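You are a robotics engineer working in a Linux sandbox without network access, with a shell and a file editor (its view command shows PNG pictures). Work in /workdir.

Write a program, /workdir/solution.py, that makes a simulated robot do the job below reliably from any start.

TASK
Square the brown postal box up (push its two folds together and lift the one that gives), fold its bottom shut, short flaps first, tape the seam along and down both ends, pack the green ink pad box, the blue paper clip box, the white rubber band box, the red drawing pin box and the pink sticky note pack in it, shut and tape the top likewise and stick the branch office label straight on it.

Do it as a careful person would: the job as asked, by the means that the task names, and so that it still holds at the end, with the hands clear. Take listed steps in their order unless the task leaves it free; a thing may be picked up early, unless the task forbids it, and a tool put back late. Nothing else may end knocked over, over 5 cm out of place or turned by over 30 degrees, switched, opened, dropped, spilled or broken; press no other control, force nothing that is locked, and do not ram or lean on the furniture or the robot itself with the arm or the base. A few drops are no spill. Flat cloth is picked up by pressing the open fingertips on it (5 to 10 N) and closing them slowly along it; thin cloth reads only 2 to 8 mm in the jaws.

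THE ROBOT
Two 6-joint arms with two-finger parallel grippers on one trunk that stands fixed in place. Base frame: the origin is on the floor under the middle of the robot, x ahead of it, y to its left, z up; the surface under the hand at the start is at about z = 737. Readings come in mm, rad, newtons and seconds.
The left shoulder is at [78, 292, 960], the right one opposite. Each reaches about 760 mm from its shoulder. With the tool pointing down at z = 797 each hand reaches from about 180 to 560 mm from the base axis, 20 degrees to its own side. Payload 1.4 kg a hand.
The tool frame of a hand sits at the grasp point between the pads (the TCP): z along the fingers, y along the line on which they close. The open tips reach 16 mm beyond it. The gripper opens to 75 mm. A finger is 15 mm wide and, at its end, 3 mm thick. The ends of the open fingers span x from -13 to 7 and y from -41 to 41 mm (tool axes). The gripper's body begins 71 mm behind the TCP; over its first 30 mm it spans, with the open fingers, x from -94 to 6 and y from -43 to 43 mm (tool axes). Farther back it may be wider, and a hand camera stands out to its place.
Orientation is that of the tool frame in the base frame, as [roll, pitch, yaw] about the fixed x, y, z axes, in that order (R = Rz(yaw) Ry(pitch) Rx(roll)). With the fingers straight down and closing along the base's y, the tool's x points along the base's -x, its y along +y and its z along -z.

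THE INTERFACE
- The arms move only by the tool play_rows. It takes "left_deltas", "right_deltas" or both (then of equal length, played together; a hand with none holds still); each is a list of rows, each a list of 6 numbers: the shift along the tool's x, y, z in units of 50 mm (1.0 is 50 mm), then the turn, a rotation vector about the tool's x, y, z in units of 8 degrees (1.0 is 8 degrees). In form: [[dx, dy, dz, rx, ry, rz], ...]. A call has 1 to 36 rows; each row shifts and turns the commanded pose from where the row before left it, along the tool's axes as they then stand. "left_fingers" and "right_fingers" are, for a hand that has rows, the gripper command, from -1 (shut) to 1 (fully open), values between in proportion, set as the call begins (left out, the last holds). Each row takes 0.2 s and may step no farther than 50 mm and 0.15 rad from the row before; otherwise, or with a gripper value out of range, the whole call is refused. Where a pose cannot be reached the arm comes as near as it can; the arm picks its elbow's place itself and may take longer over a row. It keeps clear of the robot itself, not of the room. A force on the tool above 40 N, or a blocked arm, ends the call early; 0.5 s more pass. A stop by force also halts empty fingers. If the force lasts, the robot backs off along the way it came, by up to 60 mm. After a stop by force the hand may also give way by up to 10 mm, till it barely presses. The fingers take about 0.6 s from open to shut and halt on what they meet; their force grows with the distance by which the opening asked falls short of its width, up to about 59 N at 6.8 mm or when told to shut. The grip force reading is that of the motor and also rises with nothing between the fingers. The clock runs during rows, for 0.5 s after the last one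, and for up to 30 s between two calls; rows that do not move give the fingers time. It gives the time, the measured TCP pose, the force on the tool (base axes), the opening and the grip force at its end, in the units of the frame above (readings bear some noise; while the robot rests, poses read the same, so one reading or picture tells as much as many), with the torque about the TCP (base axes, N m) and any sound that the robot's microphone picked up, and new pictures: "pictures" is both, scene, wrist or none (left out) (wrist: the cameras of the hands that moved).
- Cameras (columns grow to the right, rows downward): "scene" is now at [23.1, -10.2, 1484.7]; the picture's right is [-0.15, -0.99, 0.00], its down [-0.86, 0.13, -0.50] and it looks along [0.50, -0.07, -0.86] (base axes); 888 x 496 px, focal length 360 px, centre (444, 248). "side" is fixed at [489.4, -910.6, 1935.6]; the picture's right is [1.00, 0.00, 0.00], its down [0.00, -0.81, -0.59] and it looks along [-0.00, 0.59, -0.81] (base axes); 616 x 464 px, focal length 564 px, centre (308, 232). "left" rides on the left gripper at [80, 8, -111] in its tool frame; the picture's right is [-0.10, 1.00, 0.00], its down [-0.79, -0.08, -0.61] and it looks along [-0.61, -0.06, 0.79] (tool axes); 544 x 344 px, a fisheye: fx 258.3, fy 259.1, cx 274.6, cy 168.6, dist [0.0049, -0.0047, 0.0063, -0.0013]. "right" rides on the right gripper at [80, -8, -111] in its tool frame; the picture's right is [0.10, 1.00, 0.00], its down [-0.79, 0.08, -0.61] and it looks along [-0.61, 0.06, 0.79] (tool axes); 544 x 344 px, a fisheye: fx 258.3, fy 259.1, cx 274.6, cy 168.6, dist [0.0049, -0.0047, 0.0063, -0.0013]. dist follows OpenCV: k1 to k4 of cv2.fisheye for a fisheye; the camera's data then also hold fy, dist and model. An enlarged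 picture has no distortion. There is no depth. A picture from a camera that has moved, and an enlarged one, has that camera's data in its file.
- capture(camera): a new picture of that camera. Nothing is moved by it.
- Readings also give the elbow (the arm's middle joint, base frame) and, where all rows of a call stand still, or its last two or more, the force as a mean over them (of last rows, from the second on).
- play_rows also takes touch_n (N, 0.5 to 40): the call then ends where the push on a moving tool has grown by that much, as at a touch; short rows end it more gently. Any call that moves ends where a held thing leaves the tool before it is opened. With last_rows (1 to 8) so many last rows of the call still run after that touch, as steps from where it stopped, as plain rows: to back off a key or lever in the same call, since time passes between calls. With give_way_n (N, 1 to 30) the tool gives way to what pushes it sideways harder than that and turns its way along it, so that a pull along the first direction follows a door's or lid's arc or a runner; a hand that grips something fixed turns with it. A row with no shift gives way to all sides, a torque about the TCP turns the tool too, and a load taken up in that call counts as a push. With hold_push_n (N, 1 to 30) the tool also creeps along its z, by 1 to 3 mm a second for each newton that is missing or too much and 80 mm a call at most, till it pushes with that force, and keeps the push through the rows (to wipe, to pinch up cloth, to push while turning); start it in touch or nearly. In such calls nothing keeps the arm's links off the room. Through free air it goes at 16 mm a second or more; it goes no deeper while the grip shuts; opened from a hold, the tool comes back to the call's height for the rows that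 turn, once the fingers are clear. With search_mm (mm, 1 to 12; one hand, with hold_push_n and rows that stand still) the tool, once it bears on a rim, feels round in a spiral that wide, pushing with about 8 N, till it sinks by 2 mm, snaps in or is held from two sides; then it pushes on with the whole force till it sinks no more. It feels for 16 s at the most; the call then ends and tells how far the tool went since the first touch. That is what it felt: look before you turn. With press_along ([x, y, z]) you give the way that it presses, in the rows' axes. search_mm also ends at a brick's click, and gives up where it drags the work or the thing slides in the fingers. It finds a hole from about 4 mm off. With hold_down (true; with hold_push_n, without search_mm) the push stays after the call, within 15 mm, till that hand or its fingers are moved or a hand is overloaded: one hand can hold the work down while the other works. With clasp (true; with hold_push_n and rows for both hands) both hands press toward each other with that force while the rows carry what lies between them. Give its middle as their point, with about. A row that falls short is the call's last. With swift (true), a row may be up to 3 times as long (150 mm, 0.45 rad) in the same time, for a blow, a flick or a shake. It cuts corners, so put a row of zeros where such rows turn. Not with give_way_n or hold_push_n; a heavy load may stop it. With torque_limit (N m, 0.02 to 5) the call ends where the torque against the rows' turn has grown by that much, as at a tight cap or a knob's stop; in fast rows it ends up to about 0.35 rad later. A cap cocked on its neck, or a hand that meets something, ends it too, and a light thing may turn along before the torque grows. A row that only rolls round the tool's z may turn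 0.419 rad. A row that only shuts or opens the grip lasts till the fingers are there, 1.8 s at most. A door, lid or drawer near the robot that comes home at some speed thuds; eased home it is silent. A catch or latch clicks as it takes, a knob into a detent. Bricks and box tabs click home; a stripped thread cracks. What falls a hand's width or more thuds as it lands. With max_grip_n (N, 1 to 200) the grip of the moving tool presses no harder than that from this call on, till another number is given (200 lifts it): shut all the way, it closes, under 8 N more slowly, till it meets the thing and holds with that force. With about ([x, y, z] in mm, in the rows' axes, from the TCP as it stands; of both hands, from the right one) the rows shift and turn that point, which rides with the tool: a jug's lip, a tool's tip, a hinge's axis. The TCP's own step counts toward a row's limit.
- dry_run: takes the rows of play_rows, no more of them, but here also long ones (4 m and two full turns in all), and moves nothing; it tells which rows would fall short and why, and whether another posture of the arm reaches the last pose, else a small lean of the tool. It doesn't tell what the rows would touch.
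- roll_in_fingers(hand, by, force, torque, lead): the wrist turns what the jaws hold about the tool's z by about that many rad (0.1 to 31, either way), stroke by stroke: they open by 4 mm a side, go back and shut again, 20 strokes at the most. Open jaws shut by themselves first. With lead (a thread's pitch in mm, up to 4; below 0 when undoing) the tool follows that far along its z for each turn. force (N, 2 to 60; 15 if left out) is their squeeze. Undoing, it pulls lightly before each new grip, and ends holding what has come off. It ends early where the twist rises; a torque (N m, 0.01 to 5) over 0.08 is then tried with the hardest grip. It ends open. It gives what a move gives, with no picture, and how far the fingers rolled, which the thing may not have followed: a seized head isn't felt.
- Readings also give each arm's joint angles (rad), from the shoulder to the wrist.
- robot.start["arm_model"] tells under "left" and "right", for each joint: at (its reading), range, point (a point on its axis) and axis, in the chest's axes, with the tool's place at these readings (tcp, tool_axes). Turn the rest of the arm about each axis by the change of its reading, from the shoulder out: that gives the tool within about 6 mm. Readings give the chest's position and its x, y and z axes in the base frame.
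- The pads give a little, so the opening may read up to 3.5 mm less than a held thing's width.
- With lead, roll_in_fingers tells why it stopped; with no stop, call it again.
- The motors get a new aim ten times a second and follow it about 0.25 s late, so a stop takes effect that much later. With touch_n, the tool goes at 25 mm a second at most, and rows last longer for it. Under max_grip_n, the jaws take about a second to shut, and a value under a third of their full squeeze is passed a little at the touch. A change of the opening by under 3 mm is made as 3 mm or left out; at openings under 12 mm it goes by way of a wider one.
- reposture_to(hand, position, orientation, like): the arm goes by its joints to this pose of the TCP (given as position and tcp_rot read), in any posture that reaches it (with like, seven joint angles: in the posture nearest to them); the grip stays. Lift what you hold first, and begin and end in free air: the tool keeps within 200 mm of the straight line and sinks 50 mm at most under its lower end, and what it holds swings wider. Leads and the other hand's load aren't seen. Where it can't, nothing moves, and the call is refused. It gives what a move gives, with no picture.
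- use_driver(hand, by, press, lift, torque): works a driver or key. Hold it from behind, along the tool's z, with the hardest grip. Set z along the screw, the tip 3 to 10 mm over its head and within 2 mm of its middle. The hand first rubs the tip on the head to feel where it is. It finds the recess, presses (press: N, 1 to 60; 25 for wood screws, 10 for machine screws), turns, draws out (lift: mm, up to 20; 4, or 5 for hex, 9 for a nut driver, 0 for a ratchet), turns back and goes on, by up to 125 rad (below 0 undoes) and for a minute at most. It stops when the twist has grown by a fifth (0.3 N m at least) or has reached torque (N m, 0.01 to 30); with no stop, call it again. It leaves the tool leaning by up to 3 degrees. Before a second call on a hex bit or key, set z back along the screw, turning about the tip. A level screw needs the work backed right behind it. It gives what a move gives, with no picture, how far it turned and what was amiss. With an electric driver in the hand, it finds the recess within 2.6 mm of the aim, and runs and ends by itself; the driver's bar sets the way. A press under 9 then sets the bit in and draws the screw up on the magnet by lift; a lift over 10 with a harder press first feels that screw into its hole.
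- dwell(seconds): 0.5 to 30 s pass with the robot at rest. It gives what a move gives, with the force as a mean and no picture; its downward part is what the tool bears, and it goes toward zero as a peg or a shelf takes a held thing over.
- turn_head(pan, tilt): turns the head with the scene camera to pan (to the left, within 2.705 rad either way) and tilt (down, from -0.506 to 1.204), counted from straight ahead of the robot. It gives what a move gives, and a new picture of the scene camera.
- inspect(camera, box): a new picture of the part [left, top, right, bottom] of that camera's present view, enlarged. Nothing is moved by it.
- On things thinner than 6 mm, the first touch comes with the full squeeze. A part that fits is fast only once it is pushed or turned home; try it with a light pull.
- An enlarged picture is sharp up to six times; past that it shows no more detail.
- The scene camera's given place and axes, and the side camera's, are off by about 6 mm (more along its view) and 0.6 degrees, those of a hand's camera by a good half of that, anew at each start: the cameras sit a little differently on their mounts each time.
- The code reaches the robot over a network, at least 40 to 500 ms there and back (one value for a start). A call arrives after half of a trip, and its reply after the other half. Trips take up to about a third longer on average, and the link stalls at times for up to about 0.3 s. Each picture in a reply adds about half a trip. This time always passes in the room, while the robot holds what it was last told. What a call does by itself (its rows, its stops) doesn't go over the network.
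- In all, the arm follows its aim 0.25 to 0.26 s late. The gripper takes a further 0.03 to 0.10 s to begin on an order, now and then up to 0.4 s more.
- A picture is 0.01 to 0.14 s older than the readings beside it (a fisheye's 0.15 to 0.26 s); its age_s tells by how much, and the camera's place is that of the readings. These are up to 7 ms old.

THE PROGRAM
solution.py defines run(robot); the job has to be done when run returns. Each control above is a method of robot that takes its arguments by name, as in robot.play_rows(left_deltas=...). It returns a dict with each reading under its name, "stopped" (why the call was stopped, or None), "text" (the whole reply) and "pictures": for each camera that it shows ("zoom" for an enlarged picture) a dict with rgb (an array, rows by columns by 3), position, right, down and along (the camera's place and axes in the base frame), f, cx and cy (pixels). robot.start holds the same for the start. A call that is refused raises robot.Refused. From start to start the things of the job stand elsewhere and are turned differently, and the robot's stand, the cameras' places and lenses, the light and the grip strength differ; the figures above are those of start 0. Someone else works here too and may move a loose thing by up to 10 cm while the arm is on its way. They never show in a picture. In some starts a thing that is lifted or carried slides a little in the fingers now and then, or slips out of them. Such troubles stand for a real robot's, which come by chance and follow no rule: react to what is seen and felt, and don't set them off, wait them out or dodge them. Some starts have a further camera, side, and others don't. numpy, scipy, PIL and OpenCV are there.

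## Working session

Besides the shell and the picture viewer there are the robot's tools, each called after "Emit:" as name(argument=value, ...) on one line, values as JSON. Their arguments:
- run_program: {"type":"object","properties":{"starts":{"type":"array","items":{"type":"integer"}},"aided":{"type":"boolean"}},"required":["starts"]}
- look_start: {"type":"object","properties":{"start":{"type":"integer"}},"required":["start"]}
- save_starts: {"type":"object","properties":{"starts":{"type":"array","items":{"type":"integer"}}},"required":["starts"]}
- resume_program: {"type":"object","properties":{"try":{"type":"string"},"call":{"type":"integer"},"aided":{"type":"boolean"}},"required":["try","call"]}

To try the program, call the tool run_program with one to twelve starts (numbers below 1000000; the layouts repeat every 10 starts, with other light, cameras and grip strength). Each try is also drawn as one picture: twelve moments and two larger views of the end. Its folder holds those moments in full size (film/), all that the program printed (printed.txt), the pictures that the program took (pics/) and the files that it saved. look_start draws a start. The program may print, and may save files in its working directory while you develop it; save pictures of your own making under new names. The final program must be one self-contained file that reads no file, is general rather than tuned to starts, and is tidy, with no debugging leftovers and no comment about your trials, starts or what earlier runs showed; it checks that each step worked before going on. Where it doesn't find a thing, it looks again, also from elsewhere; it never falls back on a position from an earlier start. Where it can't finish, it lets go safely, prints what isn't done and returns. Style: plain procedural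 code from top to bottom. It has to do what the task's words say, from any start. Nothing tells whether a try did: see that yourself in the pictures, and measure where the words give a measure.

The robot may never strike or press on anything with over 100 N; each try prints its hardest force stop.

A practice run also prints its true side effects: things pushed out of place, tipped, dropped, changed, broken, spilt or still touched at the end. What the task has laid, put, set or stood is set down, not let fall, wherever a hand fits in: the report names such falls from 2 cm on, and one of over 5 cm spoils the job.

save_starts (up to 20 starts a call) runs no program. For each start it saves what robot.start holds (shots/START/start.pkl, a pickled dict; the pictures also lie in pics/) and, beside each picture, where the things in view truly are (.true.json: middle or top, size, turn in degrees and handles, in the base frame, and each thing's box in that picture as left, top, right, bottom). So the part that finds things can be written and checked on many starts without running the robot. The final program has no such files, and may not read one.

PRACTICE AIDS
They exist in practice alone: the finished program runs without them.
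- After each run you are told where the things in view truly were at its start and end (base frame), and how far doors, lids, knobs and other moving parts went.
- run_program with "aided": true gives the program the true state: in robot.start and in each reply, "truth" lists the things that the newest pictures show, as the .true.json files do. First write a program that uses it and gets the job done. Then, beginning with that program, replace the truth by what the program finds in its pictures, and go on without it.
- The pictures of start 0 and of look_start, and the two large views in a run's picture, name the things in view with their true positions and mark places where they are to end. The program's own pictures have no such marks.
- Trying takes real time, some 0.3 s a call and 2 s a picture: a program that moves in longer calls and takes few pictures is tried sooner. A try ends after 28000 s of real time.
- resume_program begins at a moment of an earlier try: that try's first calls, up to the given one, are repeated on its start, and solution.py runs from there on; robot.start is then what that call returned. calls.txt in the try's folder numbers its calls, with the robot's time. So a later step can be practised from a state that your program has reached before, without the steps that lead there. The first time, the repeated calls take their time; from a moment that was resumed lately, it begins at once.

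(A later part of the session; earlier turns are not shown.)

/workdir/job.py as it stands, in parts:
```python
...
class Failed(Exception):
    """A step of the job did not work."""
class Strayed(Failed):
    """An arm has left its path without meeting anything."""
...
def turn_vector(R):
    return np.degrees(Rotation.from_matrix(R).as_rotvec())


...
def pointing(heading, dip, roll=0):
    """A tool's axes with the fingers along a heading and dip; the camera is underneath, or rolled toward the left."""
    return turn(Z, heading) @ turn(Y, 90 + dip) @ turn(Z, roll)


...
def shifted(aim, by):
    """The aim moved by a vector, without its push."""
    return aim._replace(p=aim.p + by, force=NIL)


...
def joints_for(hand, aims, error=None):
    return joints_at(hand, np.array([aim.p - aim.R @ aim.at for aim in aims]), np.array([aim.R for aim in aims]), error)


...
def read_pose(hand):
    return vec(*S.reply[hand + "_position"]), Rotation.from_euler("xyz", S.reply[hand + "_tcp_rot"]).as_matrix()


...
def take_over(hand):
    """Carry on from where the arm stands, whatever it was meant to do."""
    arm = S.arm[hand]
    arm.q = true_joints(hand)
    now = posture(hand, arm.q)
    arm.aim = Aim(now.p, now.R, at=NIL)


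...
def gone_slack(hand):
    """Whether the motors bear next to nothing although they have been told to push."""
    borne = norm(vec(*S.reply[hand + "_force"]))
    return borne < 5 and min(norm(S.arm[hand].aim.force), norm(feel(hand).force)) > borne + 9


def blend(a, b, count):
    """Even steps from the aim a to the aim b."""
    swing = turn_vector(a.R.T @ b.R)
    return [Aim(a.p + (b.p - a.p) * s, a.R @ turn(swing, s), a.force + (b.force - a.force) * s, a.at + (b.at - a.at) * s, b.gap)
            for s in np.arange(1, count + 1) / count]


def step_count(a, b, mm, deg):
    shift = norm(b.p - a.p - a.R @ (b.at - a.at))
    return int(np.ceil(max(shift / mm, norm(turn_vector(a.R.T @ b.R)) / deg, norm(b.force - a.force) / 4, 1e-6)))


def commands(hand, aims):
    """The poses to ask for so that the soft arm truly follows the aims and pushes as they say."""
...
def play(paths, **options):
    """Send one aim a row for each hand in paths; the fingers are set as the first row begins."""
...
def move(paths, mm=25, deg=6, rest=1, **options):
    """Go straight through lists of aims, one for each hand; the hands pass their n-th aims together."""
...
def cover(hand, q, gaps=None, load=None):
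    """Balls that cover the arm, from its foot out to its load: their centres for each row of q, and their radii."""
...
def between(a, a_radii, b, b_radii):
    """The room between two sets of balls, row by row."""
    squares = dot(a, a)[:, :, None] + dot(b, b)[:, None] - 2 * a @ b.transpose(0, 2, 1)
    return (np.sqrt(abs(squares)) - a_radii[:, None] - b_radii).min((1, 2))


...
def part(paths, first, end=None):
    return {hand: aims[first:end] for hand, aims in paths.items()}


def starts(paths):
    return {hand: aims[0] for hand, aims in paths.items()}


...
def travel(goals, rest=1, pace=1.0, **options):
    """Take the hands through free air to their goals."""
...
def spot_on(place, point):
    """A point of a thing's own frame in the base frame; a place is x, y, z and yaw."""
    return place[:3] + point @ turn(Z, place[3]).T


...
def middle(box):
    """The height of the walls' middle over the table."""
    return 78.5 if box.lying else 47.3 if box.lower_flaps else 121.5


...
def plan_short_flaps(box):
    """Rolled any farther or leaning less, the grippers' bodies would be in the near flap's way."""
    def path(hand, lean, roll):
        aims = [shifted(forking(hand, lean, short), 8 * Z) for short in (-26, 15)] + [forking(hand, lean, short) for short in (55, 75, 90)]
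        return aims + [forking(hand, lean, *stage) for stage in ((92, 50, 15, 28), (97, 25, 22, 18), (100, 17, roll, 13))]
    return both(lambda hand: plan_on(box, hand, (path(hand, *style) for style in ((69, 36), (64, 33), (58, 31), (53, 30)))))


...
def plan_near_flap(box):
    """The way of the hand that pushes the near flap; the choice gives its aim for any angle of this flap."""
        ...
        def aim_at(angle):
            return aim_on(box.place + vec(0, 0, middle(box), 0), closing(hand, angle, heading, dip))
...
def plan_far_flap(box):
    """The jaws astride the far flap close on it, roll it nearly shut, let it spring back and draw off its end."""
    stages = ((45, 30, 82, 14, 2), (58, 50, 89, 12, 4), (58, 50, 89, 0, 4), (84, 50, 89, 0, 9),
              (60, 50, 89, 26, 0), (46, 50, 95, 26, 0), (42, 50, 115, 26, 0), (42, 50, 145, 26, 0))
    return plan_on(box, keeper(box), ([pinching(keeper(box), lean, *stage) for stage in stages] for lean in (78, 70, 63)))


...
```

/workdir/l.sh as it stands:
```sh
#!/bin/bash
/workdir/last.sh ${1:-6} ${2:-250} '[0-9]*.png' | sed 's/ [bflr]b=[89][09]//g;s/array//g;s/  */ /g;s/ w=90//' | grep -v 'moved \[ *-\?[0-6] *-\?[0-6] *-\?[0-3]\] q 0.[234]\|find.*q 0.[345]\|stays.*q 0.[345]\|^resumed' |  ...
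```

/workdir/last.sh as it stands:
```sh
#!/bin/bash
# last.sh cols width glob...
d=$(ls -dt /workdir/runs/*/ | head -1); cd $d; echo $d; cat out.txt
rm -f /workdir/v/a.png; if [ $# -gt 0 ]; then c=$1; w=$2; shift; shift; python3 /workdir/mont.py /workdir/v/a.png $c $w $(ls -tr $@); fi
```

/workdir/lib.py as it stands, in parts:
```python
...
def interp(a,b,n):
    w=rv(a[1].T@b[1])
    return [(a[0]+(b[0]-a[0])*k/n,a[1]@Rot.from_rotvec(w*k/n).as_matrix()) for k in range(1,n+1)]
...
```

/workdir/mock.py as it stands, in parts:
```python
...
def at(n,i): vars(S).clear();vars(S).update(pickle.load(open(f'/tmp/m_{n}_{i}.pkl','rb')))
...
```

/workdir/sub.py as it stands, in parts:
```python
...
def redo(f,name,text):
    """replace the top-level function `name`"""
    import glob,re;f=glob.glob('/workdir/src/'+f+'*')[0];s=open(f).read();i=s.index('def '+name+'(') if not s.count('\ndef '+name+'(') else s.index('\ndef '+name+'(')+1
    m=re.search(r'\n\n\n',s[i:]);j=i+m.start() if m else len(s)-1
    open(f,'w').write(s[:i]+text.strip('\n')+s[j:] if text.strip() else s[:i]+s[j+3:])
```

Emit:
resume_program(try="079_start3", call=79, aided=true)

```text
start 3: the program ran to its end; ended at 297 s after 23 calls; force stops 0; side effects: post carton back is still touched; post carton left bottom is still touched; post carton front bottom is still touched; post carton back bottom is still touched; picture: runs/089_start3/film.png
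truly, at the start (base frame, mm): green ink pad box middle [517.0, 435.0, 769.0], turned -92.0 degrees; brown postal box inside top [455.0, 153.0, 828.0], turned -102.0 degrees; blue paper clip box middle [407.0, 438.0, 771.0], turned -92.0 degrees; white rubber band box middle [582.0, 343.0, 773.0], turned -92.0 degrees; red drawing pin box middle [400.0, 348.0, 772.0], turned -92.0 degrees; pink sticky note pack middle [488.0, 345.0, 774.0], turned -92.0 degrees; branch office label middle [406.0, -366.0, 825.0], turned -100.0 degrees; brown postal box back bottom flap middle [381.0, 16.0, 761.0], turned to 0.0 degrees (shut 90.0, open 0.0); brown postal box right bottom flap middle [377.0, -19.0, 754.0], turned to -0.0 degrees (shut 90.0, open 0.0); brown postal box back wall middle [463.0, -2.0, 761.0], turned to 178.0 degrees (shut 90.0, open 0.0); brown postal box right wall middle [455.0, -36.0, 754.0], turned to 2.0 degrees (shut 90.0, open 0.0); brown postal box front bottom flap middle [412.0, 163.0, 752.0], turned to 0.0 degrees (shut 90.0, open 0.0); brown postal box left bottom flap middle [423.0, 196.0, 758.0], turned to 0.0 degrees (shut 90.0, open 0.0); brown postal box left wall middle [501.0, 179.0, 758.0], turned to 2.0 degrees (shut 90.0, open 0.0); brown postal box back top flap middle [545.0, -19.0, 761.0], turned to 0.0 degrees (shut 90.0, open 0.0); brown postal box right top flap middle [534.0, -52.0, 754.0], turned to -0.0 degrees (shut 90.0, open 0.0)
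truly, at the end (base frame, mm): brown postal box middle [323.0, 14.0, 870.0], turned -87.0 degrees; green ink pad box middle [517.0, 435.0, 769.0], turned -92.0 degrees; brown postal box inside top [399.0, 19.0, 911.0], turned -87.0 degrees; blue paper clip box middle [407.0, 438.0, 771.0], turned -92.0 degrees; white rubber band box middle [582.0, 343.0, 773.0], turned -92.0 degrees; red drawing pin box middle [400.0, 348.0, 772.0], turned -92.0 degrees; pink sticky note pack middle [488.0, 345.0, 774.0], turned -92.0 degrees; branch office label middle [406.0, -366.0, 825.0], turned -100.0 degrees; brown postal box front bottom flap middle [360.0, 16.0, 916.0], turned to 90.1 degrees (shut 90.0, open 0.0); brown postal box back bottom flap middle [451.0, 25.0, 948.0], turned to 38.4 degrees (shut 90.0, open 0.0); brown postal box left bottom flap middle [396.0, 94.0, 910.0], turned to 94.6 degrees (shut 90.0, open 0.0); brown postal box right bottom flap middle [402.0, -53.0, 913.0], turned to 89.8 degrees (shut 90.0, open 0.0); brown postal box left wall middle [393.0, 132.0, 871.0], turned to 91.5 degrees (shut 90.0, open 0.0); brown postal box back wall middle [476.0, 27.0, 873.0], turned to 88.5 degrees (shut 90.0, open 0.0); brown postal box right wall middle [406.0, -91.0, 871.0], turned to 91.5 degrees (shut 90.0, open 0.0); brown postal box left top flap middle [395.0, 132.0, 792.0], turned to -0.0 degrees (shut 90.0, open 0.0)
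truly, parts that move: brown postal box back bottom flap turns from 90 (shut) to 0 (open) degrees: 0 at the start, -0.4 to 38.5 on the way, 38.4 at the end; brown postal box right bottom flap turns from 90 (shut) to 0 (open) degrees: -0 at the start, -0 to 109.4 on the way, 89.8 at the end; brown postal box back wall turns from 90 (shut) to 0 (open) degrees: 178 at the start, 88.3 to 178 on the way, 88.5 at the end; brown postal box right wall turns from 90 (shut) to 0 (open) degrees: 2 at the start, 2 to 91.7 on the way, 91.5 at the end; brown postal box front bottom flap turns from 90 (shut) to 0 (open) degrees: 0 at the start, -1.1 to 90.3 on the way, 90.1 at the end; brown postal box left bottom flap turns from 90 (shut) to 0 (open) degrees: 0 at the start, 0 to 115.8 on the way, 94.6 at the end; brown postal box left wall turns from 90 (shut) to 0 (open) degrees: 2 at the start, 2 to 91.7 on the way, 91.5 at the end; brown postal box back top flap turns from 90 (shut) to 0 (open) degrees: 0 at the start, -1 to 0 on the way, -1 at the end
```

```bash
cd /workdir && ./l.sh 6 220
```

```text
/workdir/runs/089_start3/
== 5 fold_flaps call 79 t 250.6
 ease 4
83 short [-0.2 2.1 1.7] yaw+0.1 w=87 lb=115 rb=109 | l[ -8 4 -14]F[ 1 0 -4] r[ -8 -3 -11]F[ 1 0 -5]
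87 rolled [-6.9 1.8 1.7] yaw-0.1 w=87 bb=29 lb=106 | l[-5 -1 0]F[ 1 2 -7] r[-4 0 4]F[ 1 -1 -9]
89 out [-8.8 0.3 1.7] yaw-1.2 w=88 bb=28 lb=106 rb=86 | l[-4 0 0]F[ 0 2 -7]
 goal 16 angle 21 r 65 vigour 1.0 93 flap [-2.1 -4.1 2.8] yaw+3.2 w=89 bb=28 fb=19 lb=106 rb=85 | l[-4 -1 -1]F[-8 3 -7] r[11 -5 11]F[ 7 0 -3]
 goal 47 angle 51 r 69 vigour 1.0 95 flap [-2.8 -4.2 2.7] yaw+3.3 w=88 bb=28 fb=49 lb=106 rb=86 | l[-5 -1 -1]F[-6 3 -7] r[18 -2 7]F[ 3 -1 -5]
 goal 77 angle 85 r 68 vigour 1.0 97 flap [-3.1 -4.8 1.7] yaw+3.7 w=89 bb=27 fb=85 lb=105 | l[-5 0 0]F[-3 2 -8] r[18 -2 -8]F[ 0 -1 -3]
 ease 4
100 STOPPED stopped in row 4 (left hand): the held thing left the tool; the commanded pose is now the measured one
Trouble with folding the bottom shut: stopped in row 4 (left hand): the held thing left the tool; the commanded pose is now the measured one.
101 in fold_flaps move play
102 trouble [-22.6 0. 1.8] yaw+9.2 w=91 bb=38 lb=94 |
ENOUGH Error
```

```bash
cd /workdir && ./ed <<'EOF'
redo('20','play','''def play(paths, **options):
    """Send one aim a row for each hand in paths; the fingers are set as the first row begins."""
    rows, sources = {hand: [] for hand in paths}, []
    for index, goals in enumerate(zip(*[commands(hand, aims) for hand, aims in paths.items()])):
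        count = max(step_count(S.arm[hand].sent, goal, 49, 8.4) for hand, goal in zip(paths, goals))
        sources += [index] * count
        for hand, goal in zip(paths, goals):
            for pose in blend(S.arm[hand].sent, goal, count):
                last, S.arm[hand].sent = S.arm[hand].sent, pose
                rows[hand].append(np.r_[(pose.p - last.p) @ last.R / 50, turn_vector(last.R.T @ pose.R) / 8].tolist())
    for hand, aims in paths.items():
        if aims[-1].gap is not None:
            S.arm[hand].gap = aims[-1].gap
            options[hand + "_fingers"] = float(aims[-1].gap / 37.5 - 1)
    for first in range(0, len(sources), 36):
        S.reply = S.robot.play_rows(**{hand + "_deltas": rows[hand][first:first + 36] for hand in rows}, **options)
        stopped, meant = S.reply["stopped"], {hand: S.arm[hand].aim for hand in HANDS}
        lost = [hand for hand in HANDS if stopped or hand + " hand out of reach" in S.reply["text"] or gone_slack(hand)]
        for hand in lost:
            S.arm[hand].sent = Aim(*read_pose(hand), at=NIL)
            if not (stopped and hand in paths):  # a stop resets the commanded pose by itself
                S.reply = S.robot.reposture_to(hand=hand, position=S.reply[hand + "_position"], orientation=S.reply[hand + "_tcp_rot"])
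            take_over(hand)
        slip = re.search(r"row (\\d+) \\((\\w+) hand\\): the held thing left", stopped or "")
        if slip and not S.arm[slip[2]].load:  # a flap has merely come loose between the jaws
            whole = {hand: paths.get(hand, [meant[hand]] * (sources[-1] + 1)) for hand in HANDS}
            return play(part(whole, sources[min(first + int(slip[1]), len(sources)) - 1]), **options)
        if lost:
            raise Failed(stopped) if stopped else Strayed("an arm did not follow its aim")
''')
sub('00','import itertools\n','import itertools\nimport re\n')
sub('64','''((45, 30, 82, 14, 2), (58, 50, 89, 12, 4), (58, 50, 89, 0, 4), (84, 50, 89, 0, 9),
''','''((28, 25, 82, 17, 0), (22, 50, 89, 17, 0), (22, 50, 89, 0, 0), (42, 50, 89, 0, 1), (63, 50, 89, 0, 4), (84, 50, 89, 0, 9),
''')
sub('64','''    travel(starts(paths), rest=0)
    hinge, angle, vigour = spot_on(S.box.place, NEAR_HINGE + middle(S.box) * Z), -10, 1
''','''    hinge, angle, vigour = spot_on(S.box.place, NEAR_HINGE + middle(S.box) * Z), 0, 1
    travel(starts(paths), rest=0)
    move({pusher: [shifted(aim_at(angle), NIL)]}, mm=10, rest=0)
''')
EOF
```

```text
(no output)
```

Emit:
resume_program(try="079_start3", call=79, aided=true)

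```text
start 3: the program ran to its end; ended at 292 s after 20 calls; force stops 0; side effects: post carton is still touched; post carton left bottom is still touched; post carton back bottom is still touched; post carton front bottom is still touched; picture: runs/090_start3/film.png
truly, at the start (base frame, mm): green ink pad box middle [517.0, 435.0, 769.0], turned -92.0 degrees; brown postal box inside top [455.0, 153.0, 828.0], turned -102.0 degrees; blue paper clip box middle [407.0, 438.0, 771.0], turned -92.0 degrees; white rubber band box middle [582.0, 343.0, 773.0], turned -92.0 degrees; red drawing pin box middle [400.0, 348.0, 772.0], turned -92.0 degrees; pink sticky note pack middle [488.0, 345.0, 774.0], turned -92.0 degrees; branch office label middle [406.0, -366.0, 825.0], turned -100.0 degrees; brown postal box back bottom flap middle [381.0, 16.0, 761.0], turned to 0.0 degrees (shut 90.0, open 0.0); brown postal box right bottom flap middle [377.0, -19.0, 754.0], turned to -0.0 degrees (shut 90.0, open 0.0); brown postal box back wall middle [463.0, -2.0, 761.0], turned to 178.0 degrees (shut 90.0, open 0.0); brown postal box right wall middle [455.0, -36.0, 754.0], turned to 2.0 degrees (shut 90.0, open 0.0); brown postal box front bottom flap middle [412.0, 163.0, 752.0], turned to 0.0 degrees (shut 90.0, open 0.0); brown postal box left bottom flap middle [423.0, 196.0, 758.0], turned to 0.0 degrees (shut 90.0, open 0.0); brown postal box left wall middle [501.0, 179.0, 758.0], turned to 2.0 degrees (shut 90.0, open 0.0); brown postal box back top flap middle [545.0, -19.0, 761.0], turned to 0.0 degrees (shut 90.0, open 0.0); brown postal box right top flap middle [534.0, -52.0, 754.0], turned to -0.0 degrees (shut 90.0, open 0.0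)
truly, at the end (base frame, mm): brown postal box middle [399.0, -25.0, 875.0], turned -68.0 degrees; green ink pad box middle [517.0, 435.0, 769.0], turned -92.0 degrees; brown postal box inside top [469.0, 5.0, 914.0], turned -68.0 degrees; blue paper clip box middle [407.0, 438.0, 771.0], turned -92.0 degrees; white rubber band box middle [582.0, 343.0, 773.0], turned -92.0 degrees; red drawing pin box middle [400.0, 348.0, 772.0], turned -92.0 degrees; pink sticky note pack middle [488.0, 345.0, 774.0], turned -92.0 degrees; branch office label middle [406.0, -366.0, 825.0], turned -100.0 degrees; brown postal box front bottom flap middle [418.0, -14.0, 952.0], turned to 34.8 degrees (shut 90.0, open 0.0); brown postal box left bottom flap middle [441.0, 72.0, 902.0], turned to 108.3 degrees (shut 90.0, open 0.0); brown postal box back bottom flap middle [529.0, 25.0, 956.0], turned to 21.8 degrees (shut 90.0, open 0.0); brown postal box left wall middle [429.0, 105.0, 871.0], turned to 88.1 degrees (shut 90.0, open 0.0); brown postal box back wall middle [543.0, 28.0, 875.0], turned to 91.9 degrees (shut 90.0, open 0.0); brown postal box right bottom flap middle [499.0, -65.0, 921.0], turned to 86.9 degrees (shut 90.0, open 0.0); brown postal box front top flap middle [397.0, -29.0, 791.0], turned to -4.0 degrees (shut 90.0, open 0.0); brown postal box left top flap middle [430.0, 102.0, 791.0], turned to -0.0 degrees (shut 90.0, open 0.0)
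truly, parts that move: brown postal box back bottom flap turns from 90 (shut) to 0 (open) degrees: 0 at the start, -0.4 to 29.3 on the way, 21.8 at the end; brown postal box right bottom flap turns from 90 (shut) to 0 (open) degrees: -0 at the start, -0 to 109.2 on the way, 86.9 at the end; brown postal box back wall turns from 90 (shut) to 0 (open) degrees: 178 at the start, 91.9 to 178 on the way, 91.9 at the end; brown postal box right wall turns from 90 (shut) to 0 (open) degrees: 2 at the start, 2 to 87.9 on the way, 87.9 at the end; brown postal box front bottom flap turns from 90 (shut) to 0 (open) degrees: 0 at the start, -1.1 to 34.8 on the way, 34.8 at the end; brown postal box left bottom flap turns from 90 (shut) to 0 (open) degrees: 0 at the start, 0 to 115.6 on the way, 108.3 at the end; brown postal box left wall turns from 90 (shut) to 0 (open) degrees: 2 at the start, 2 to 88.1 on the way, 88.1 at the end; brown postal box back top flap turns from 90 (shut) to 0 (open) degrees: 0 at the start, -1.8 to 0 on the way, -1.8 at the end
```

```bash
cd /workdir && ./l.sh 6 220
```

```text
/workdir/runs/090_start3/
== 5 fold_flaps call 79 t 250.6
 ease 4
83 short [0.3 3.6 1.7] yaw+0.1 w=87 lb=115 rb=109 | l[ -7 4 -14]F[ 1 0 -4] r[ -8 -3 -10]F[ 0 0 -5]
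87 rolled [-8.5 2.9 1.7] yaw+0.0 w=87 bb=29 lb=106 rb=100 | l[-5 -1 -1]F[ 1 2 -7] r[-6 0 4]F[ 1 -1 -9]
89 out [-8.2 2.7 1.7] yaw-0.3 w=87 bb=27 lb=106 rb=87 | l[-4 -1 0]F[ 0 3 -7]
 goal 26 angle 28 r 48 vigour 1.0 94 flap [16.3 -7. 5.3] yaw+14.2 TILT2 w=88 bb=24 fb=11 lb=107 rb=87 | l[0 3 0]F[-8 2 -8] r[ 5 -14 -5]F[ 7 1 -3]
 goal 54 angle 65 r 31 vigour 1.0 96 flap [ 41.4 -11.2 6.2] yaw+27.0 TILT2 w=88 bb=20 fb=10 lb=108 rb=87 | l[7 9 0]F[-6 0 -8] r[ -3 -27 -20]F[ 4 1 -3]
 goal 90 angle 88 r 22 vigour 1.0 98 flap [48.9 -7.5 5.5] yaw+27.8 TILT2 w=88 bb=21 fb=34 lb=108 rb=86 ft=-4 | l[13 12 0]F[-4 0 -7] r[-15 -14 -4]F[ 3 
Trouble with folding the bottom shut: the near flap did not go down.
98 in fold_flaps shut_near_flap
99 trouble [48.9 -7.5 5.5] yaw+27.8 TILT2 w=88 bb=21 fb=34 lb=108 rb=86 ft=-4 | l[13 12 0]F[-4 0 -7] r[-15 -14 -4]F[ 3 1 -7]
ENOUGH Error
```

```bash
cd /workdir && ./ed <<'EOF'
sub('64','NEAR_HINGE = vec(-76.7, 0, 45.5)','NEAR_HINGE = vec(-76.7, 0, 45.5)')
sub('64','''    tool = pointing(SIDE[hand] * heading, np.interp(angle, (20, 90), (dip, 76)))
    return Aim(NEAR_HINGE + 52 * outward - 6 * inward, tool, 8 * inward, TIP, 0)''','''    tool = pointing(SIDE[hand] * np.interp(angle, (20, 90), (heading, 0)), np.interp(angle, (20, 90), (dip, 74)))
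    return Aim(NEAR_HINGE + 48 * SIDE[hand] * Y + 60 * outward - 6 * inward, tool, 7 * inward, TIP, 0)''')
sub('64','(20, 35, 0, 50), (35, 45, 25))','(15, 0, 30, 45), (30, 40, 20))')
EOF
python3 - <<'EOF'
from mock import *
for n in (3,1,9):
  at(n,6);S.box.angles=vec(87,0,0,45,45)
  near,far,sh=plan_near_flap(S.box),plan_far_flap(S.box),plan_short_flaps(S.box)
  c=cover('right',joints_for('right',near.paths['right'])[0],[0])
  f=sh.paths['left'][-1:]*6;p=far.paths['left']
  print(n,near.ease,far.ease,sh.ease,between(*cover('left',joints_for('left',f)[0],[17]),*c).round(),between(*cover('left',joints_for('left',p)[0],[x.gap for x in p]),c[0][-1:].repeat(len(p),0),c[1]).round())
EOF
```

```text
3 0rreach@5 5lq4-@5 11lq4+@0 [106.  83.  64.  52.  35.  14.] [12. 14. 13. 18. 31. 37. 21. 25. 39. 67.]
1 -12rreach@5 -9lq4-@5 10lq5-@0 [110.  89.  71.  60.  44.  35.] [48. 40. 41. 43. 49. 52. 46. 45. 60. 84.]
9 25rq4+@5 0lq4-@5 10rq6-@0 [110.  89.  71.  60.  44.  25.] [38. 31. 30. 36. 35. 39. 35. 39. 52. 76.]
```

Emit:
resume_program(try="079_start3", call=79, aided=true)

```text
start 3: the program ran to its end; ended at 324 s after 33 calls; force stops 0; side effects: post carton left bottom is still touched; post carton front bottom is still touched; post carton back bottom is still touched; picture: runs/091_start3/film.png
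truly, at the start (base frame, mm): green ink pad box middle [517.0, 435.0, 769.0], turned -92.0 degrees; brown postal box inside top [455.0, 153.0, 828.0], turned -102.0 degrees; blue paper clip box middle [407.0, 438.0, 771.0], turned -92.0 degrees; white rubber band box middle [582.0, 343.0, 773.0], turned -92.0 degrees; red drawing pin box middle [400.0, 348.0, 772.0], turned -92.0 degrees; pink sticky note pack middle [488.0, 345.0, 774.0], turned -92.0 degrees; branch office label middle [406.0, -366.0, 825.0], turned -100.0 degrees; brown postal box back bottom flap middle [381.0, 16.0, 761.0], turned to 0.0 degrees (shut 90.0, open 0.0); brown postal box right bottom flap middle [377.0, -19.0, 754.0], turned to -0.0 degrees (shut 90.0, open 0.0); brown postal box back wall middle [463.0, -2.0, 761.0], turned to 178.0 degrees (shut 90.0, open 0.0); brown postal box right wall middle [455.0, -36.0, 754.0], turned to 2.0 degrees (shut 90.0, open 0.0); brown postal box front bottom flap middle [412.0, 163.0, 752.0], turned to 0.0 degrees (shut 90.0, open 0.0); brown postal box left bottom flap middle [423.0, 196.0, 758.0], turned to 0.0 degrees (shut 90.0, open 0.0); brown postal box left wall middle [501.0, 179.0, 758.0], turned to 2.0 degrees (shut 90.0, open 0.0); brown postal box back top flap middle [545.0, -19.0, 761.0], turned to 0.0 degrees (shut 90.0, open 0.0); brown postal box right top flap middle [534.0, -52.0, 754.0], turned to -0.0 degrees (shut 90.0, open 0.0)
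truly, at the end (base frame, mm): brown postal box middle [307.0, -12.0, 871.0], turned -100.0 degrees; green ink pad box middle [517.0, 435.0, 769.0], turned -92.0 degrees; brown postal box inside top [382.0, -25.0, 911.0], turned -100.0 degrees; blue paper clip box middle [407.0, 438.0, 771.0], turned -92.0 degrees; white rubber band box middle [582.0, 343.0, 773.0], turned -92.0 degrees; red drawing pin box middle [400.0, 348.0, 772.0], turned -92.0 degrees; pink sticky note pack middle [488.0, 345.0, 774.0], turned -92.0 degrees; branch office label middle [406.0, -366.0, 825.0], turned -100.0 degrees; brown postal box left bottom flap middle [396.0, 51.0, 898.0], turned to 113.4 degrees (shut 90.0, open 0.0); brown postal box front bottom flap middle [344.0, -18.0, 917.0], turned to 90.2 degrees (shut 90.0, open 0.0); brown postal box left wall middle [402.0, 85.0, 871.0], turned to 90.0 degrees (shut 90.0, open 0.0); brown postal box back bottom flap middle [444.0, -36.0, 953.0], turned to 21.6 degrees (shut 90.0, open 0.0); brown postal box back wall middle [458.0, -38.0, 871.0], turned to 90.0 degrees (shut 90.0, open 0.0); brown postal box right bottom flap middle [370.0, -97.0, 913.0], turned to 89.9 degrees (shut 90.0, open 0.0); brown postal box left top flap middle [402.0, 85.0, 791.0], turned to -0.0 degrees (shut 90.0, open 0.0); brown postal box back top flap middle [460.0, -38.0, 788.0], turned to -1.9 degrees (shut 90.0, open 0.0)
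truly, parts that move: brown postal box back bottom flap turns from 90 (shut) to 0 (open) degrees: 0 at the start, -0.7 to 28.9 on the way, 21.6 at the end; brown postal box right bottom flap turns from 90 (shut) to 0 (open) degrees: -0 at the start, -0 to 109.3 on the way, 89.9 at the end; brown postal box back wall turns from 90 (shut) to 0 (open) degrees: 178 at the start, 90 to 178 on the way, 90 at the end; brown postal box right wall turns from 90 (shut) to 0 (open) degrees: 2 at the start, 2 to 89.3 on the way, 89.3 at the end; brown postal box front bottom flap turns from 90 (shut) to 0 (open) degrees: 0 at the start, -1.3 to 90.2 on the way, 90.2 at the end; brown postal box left bottom flap turns from 90 (shut) to 0 (open) degrees: 0 at the start, 0 to 121.6 on the way, 113.4 at the end; brown postal box left wall turns from 90 (shut) to 0 (open) degrees: 2 at the start, 2 to 90 on the way, 90 at the end; brown postal box back top flap turns from 90 (shut) to 0 (open) degrees: 0 at the start, -2.5 to 0.4 on the way, -1.9 at the end
```

```bash
cd /workdir && ./l.sh 6 220
```

```text
/workdir/runs/091_start3/
== 5 fold_flaps call 79 t 250.6
85 raised [-31.4 -48. 2.9] yaw-8.8 w=86 lb=56 rb=44 | r[-3 -2 -2]F[ 1 1 -2]
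93 short [-0.6 2.2 1.7] yaw+0.5 w=87 lb=117 rb=109 | l[ -7 6 -15]F[ 1 0 -4] r[-10 -2 -10]F[ 1 0 -5]
97 rolled [-9.2 -0.2 1.7] yaw+0.2 w=88 bb=28 lb=113 rb=100 | l[-5 1 -5]F[ 0 3 -6] r[-7 1 4]F[ 4 2 -11]
99 out [-10.3 -1. 1.7] yaw-0.4 w=89 bb=25 lb=113 rb=84 | l[-4 0 -5]F[ 0 3 -6]
 goal 26 angle 26 r 62 vigour 1.0 104 flap [-8.6 -1.9 2.2] yaw+0.4 w=89 bb=26 fb=29 lb=113 rb=84 | l[-3 1 -6]F[-7 5 -6] r[ 3 -2 1]F[ 7 -2 -3]
 goal 52 angle 52 r 61 vigour 1.0 106 flap [-6.3 0.2 2.8] yaw+1.7 w=88 bb=26 fb=54 lb=113 rb=86 | l[-3 2 -6]F[-5 4 -6] r[ 4 0 -1]F[ 5 -2 -6]
 goal 78 angle 83 r 59 vigour 1.0 108 flap [-5.6 0.9 2.7] yaw+2.1 w=88 bb=26 fb=84 lb=113 | l[-3 3 -6]F[-3 3 -7] r[ 2 1 -6]F[ 2 -1 -5]
110 TEXT ['left hand out of reach, approached as far as the arm can: row 4 (row 4: the arm would meet the other arm; short by 12.0 mm and 0.035 rad)']
Trouble with folding the bottom shut: it found no way there; nothing moved.
110 in fold_flaps move play f call _answer
111 trouble [-5.2 6.1 1.8] yaw+5.5 bb=21 lb=113 | r[-2 7 -1]F[ 0 -1 -11]
ENOUGH Error
```

```bash
cd /workdir && wc -l src/*.py && cat src/64_fold.py
```

```text
    92 src/00_basics.py
   108 src/10_arm.py
   143 src/20_motion.py
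   155 src/30_plan.py
    90 src/40_camera.py
   112 src/45_survey.py
   114 src/50_fit.py
   281 src/55_things.py
   121 src/60_square.py
   227 src/62_carry.py
   167 src/64_fold.py
   184 src/70_tape.py
    77 src/75_pack.py
    14 src/80_label.py
   109 src/90_main.py
  1994 total
# ---------------------------------------------------------------- folding the flaps
# Aims are in the box's frame, from the middle of its walls. A flap's angle is 0 when it stands and 90 when it is shut.

NEAR_HINGE = vec(-76.7, 0, 45.5)
OTHER = {"left": "right", "right": "left"}


def forking(hand, lean, short, gap=75, roll=15, depth=30):
    """Jaws astride the far flap and rolled with it; the inner fingertip bears on the short flap, depth from the far wall."""
    inward = SIDE[hand] * Y
    outside = sin(short) * Z - cos(short) * inward
    point = vec(76.7 - depth, 0, 41.5) - 111.7 * inward + np.interp(short, (20, 97, 100), (60, 41, 38)) * (cos(short) * Z + sin(short) * inward)
    tool = axes(cos(lean) * (sin(roll) * X - cos(roll) * Z) + sin(lean) * inward, -inward)
    return Aim(point + 5 * outside, tool, -outside * np.interp(short, (-5, 15, 97, 100), (0, 5, 7.5, 9)), vec(0, SIDE[hand] * (gap / 2 + 2), 16), gap)


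def pinching(hand, lean, roll, radius, along, gap, press=0):
    """Jaws round the far flap from its end."""
    inward, down = SIDE[hand] * Y, sin(roll) * X - cos(roll) * Z
    return Aim(vec(76.7, 0, 45.5) - along * inward - radius * down, axes(cos(lean) * down + sin(lean) * inward, down), -press * Z, TIP, gap)


def closing(hand, angle, heading, dip):
    """Shut fingertips on the near flap. They stand nearly square on it, so that they grip it and steady the box."""
    inward, outward = cos(angle) * X - sin(angle) * Z, sin(angle) * X + cos(angle) * Z
    tool = pointing(SIDE[hand] * np.interp(angle, (20, 90), (heading, 0)), np.interp(angle, (20, 90), (dip, 74)))
    return Aim(NEAR_HINGE + 48 * SIDE[hand] * Y + 60 * outward - 6 * inward, tool, 7 * inward, TIP, 0)


def plan_on(box, hand, paths, touching=("box",)):
    """The easiest of one hand's paths, given from the middle of the box's walls."""
    return easiest(rate(paths_on(box.place + vec(0, 0, middle(box), 0), {hand: aims}), touching) for aims in paths)


def plan_creasing(box, pusher="right"):
    def path(hand, lean):
        if hand == pusher:
            aims = [forking(hand, lean, short, 40, 0, 142) for short in (-35, -5, 15, 35, 55, 75, 97)]
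            back = [shifted(aim, 12 * Z) for aim in aims[4::-2]]
            return aims[:2] + [pushing(aim, aim.force + 2.5 * SIDE[hand] * Y) for aim in aims[2:]] + back
        grip = shifted(pinching(hand, lean - 4, 0, 48, 40, 44), -153 * X)
        return [shifted(grip, 55 * Z), grip] + [opened(grip, 0)] * 8
    squared = moved(box, np.r_[spot_on(box.place, 75 * (X - level(90 - box.angles[0]) * (1, -1, 0))), box.place[3]])
    return both(lambda hand: plan_on(squared, hand, (path(hand, lean) for lean in (64, 58, 53))))


def plan_short_flaps(box):
    """Rolled any farther or leaning less, the grippers' bodies would be in the near flap's way."""
    def path(hand, lean, roll):
        aims = [shifted(forking(hand, lean, short), 8 * Z) for short in (-26, 15)] + [forking(hand, lean, short) for short in (55, 75, 90)]
        return aims + [forking(hand, lean, *stage) for stage in ((92, 50, 15, 28), (97, 25, 22, 18), (100, 17, roll, 13))]
    return both(lambda hand: plan_on(box, hand, (path(hand, *style) for style in ((69, 36), (64, 33), (58, 31), (53, 30)))))


def keeper(box):
    """The hand at the end whose short flap touches the near wall, as one does unless the box is quite square."""
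    return "right" if box.angles[0] > 90.5 else "left"


def plan_near_flap(box):
    """The way of the hand that pushes the near flap; the choice gives its aim for any angle of this flap."""
    hand = OTHER[keeper(box)]

    def plan(heading, dip):
        def aim_at(angle):
            return aim_on(box.place + vec(0, 0, middle(box), 0), closing(hand, angle, heading, dip))
        return rate({hand: [shifted(aim_at(-30), NIL), *map(aim_at, (0, 30, 50, 70, 90))]}, ("box",), aim_at)
    return easiest(itertools.starmap(plan, by_preference((15, 0, 30, 45), (30, 40, 20))))


def plan_far_flap(box):
    """The jaws astride the far flap close on it, roll it nearly shut, let it spring back and draw off its end."""
    stages = ((28, 25, 82, 17, 0), (22, 50, 89, 17, 0), (22, 50, 89, 0, 0), (42, 50, 89, 0, 1), (63, 50, 89, 0, 4), (84, 50, 89, 0, 9),
              (60, 50, 89, 26, 0), (46, 50, 95, 26, 0), (42, 50, 115, 26, 0), (42, 50, 145, 26, 0))
    return plan_on(box, keeper(box), ([pinching(keeper(box), lean, *stage) for stage in stages] for lean in (78, 70, 63)))


FOLDING = (plan_short_flaps, plan_creasing, lambda box: plan_creasing(box, "left"), plan_near_flap, plan_far_flap)


def resisting(aim, pushes):
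    """An aim held against the level part of the other hand's pushes."""
    return [pushing(aim, aim.force - push.force * (X + Y)) for push in pushes]


def astray(*hands):
    """How far the hands are from their aims at the most."""
    return max(norm(feel(hand).p - S.arm[hand].aim.p) for hand in hands)


def crease_short_flap(pusher, holder):
    """Fold one short flap while the other hand holds the near long flap; the two fingertips also press the box square."""
    leeway = vec(15, 8, 8, 50, 50)
    bring_box(azimuth(S.home), *FOLDING, enough=5 if pusher == "right" else -1)
    paths = approach(lambda: plan_creasing(S.box, pusher), leeway)
    move({holder: paths[holder][1:2]}, mm=14)
    fingers(holder, 0, rows=5, max_grip_n=35)
    way_back = paths[pusher][7:]
    for push in (paths[pusher][1:3], paths[pusher][3:4], paths[pusher][4:5], paths[pusher][5:7]):
        if astray(pusher) > 22 or not 1 < gap(holder) < 9:
            way_back = way_back[-1:]
            break
        move({pusher: push, holder: resisting(paths[holder][2], push)}, mm=7, rest=2)
    trace("push")  # DEV
    move({pusher: way_back}, mm=14)
    fingers(holder, 44)
    move({holder: paths[holder][:1]})
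    note_box(angles=vec(88, 0, 0, 45, 45 * (pusher == "left")))
    look_at_box(leeway)
    if S.box.angles[3 + (pusher == "left")] < 28:
        raise Failed("the short flap did not fold")


def shut_near_flap():
    """One hand leaves the far flap and pushes the near one down, never aiming far ahead of it, and stays there."""
    _, paths, aim_at = feasible(plan_near_flap(S.box))
    holder, pusher = keeper(S.box), OTHER[keeper(S.box)]
    aim, hold, held = S.arm[pusher].aim, S.arm[holder].aim, feel(holder).p
    move({pusher: [shifted(aim, -back * aim.R[:, 2]) for back in (5, 85)]}, mm=18, rest=0)
    trace("out")  # DEV
    hinge, angle, vigour = spot_on(S.box.place, NEAR_HINGE + middle(S.box) * Z), 0, 1
    travel(starts(paths), rest=0)
    move({pusher: [shifted(aim_at(angle), NIL)]}, mm=10, rest=0)
    for _ in range(10):
        goal = min(angle + 26, 90)
        aim = pushing(aim_at(goal), vigour * aim_at((angle + goal) / 2).force)
        move({pusher: [aim], holder: resisting(hold, [aim])}, mm=7, rest=2)
        x, _, z = (feel(pusher).p - (feel(holder).p - held) * (X + Y) - hinge) @ turn(Z, S.box.place[3])
        angle = atan2(x, z) + 4
        print("   goal %.0f angle %.0f r %.0f vigour %.1f" % (goal, angle, np.hypot(x, z), vigour), end=" "); trace("flap")  # DEV
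        vigour = max(vigour + (goal - angle) / 50, 1)
        if not 25 < np.hypot(x, z) < 88 or vigour > 2.4:
            break
        if angle > 76:
            return move({pusher: [pushing(aim_at(90), -11 * Z)], holder: [hold]}, mm=7)
    raise Failed("the near flap did not go down")


def flatten_short_flaps():
    """Press the short flaps down past the rim and roll the far flap a little way over them."""
    paths = approach(lambda: plan_short_flaps(S.box))
    move(part(paths, 1, 5), mm=9, rest=2)
    trace("short")  # DEV
    if astray(*HANDS) > 26:
        move({hand: aims[1::-1] for hand, aims in paths.items()})
        raise Failed("the short flaps did not go flat")
    note_box(angles=vec(S.box.angles[0], S.box.angles[1], 20, 90, 90))
    move(part(paths, 5, 8), mm=5, deg=5)
    trace("rolled")  # DEV


def fold_flaps():
    """Shut the flaps, short ones first. The near flap would jam on the short flap that touches it, so that one is kept down."""
    look_at_box(vec(5, 50, 50, 45, 45))
    bring_box(azimuth(S.home), *FOLDING, enough=-1)
    flatten_short_flaps()
    shut_near_flap()
    far = feasible(plan_far_flap(S.box)).paths
    move(part(far, 0, 4), mm=5, deg=4, rest=2)
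    trace("far")  # DEV
    move(part(far, 4), mm=18)
    pusher = OTHER[keeper(S.box)]
    move({pusher: [shifted(S.arm[pusher].aim, rise * Z) for rise in (0, 75)]}, mm=10)
    note_box(angles=vec(90, 50, 42, 90, 90))
    look_at_box(vec(5, 50, 50, 0, 0))
    if min(S.box.angles[1:3]) < 32:
        raise Failed("the long flaps did not go down")
```

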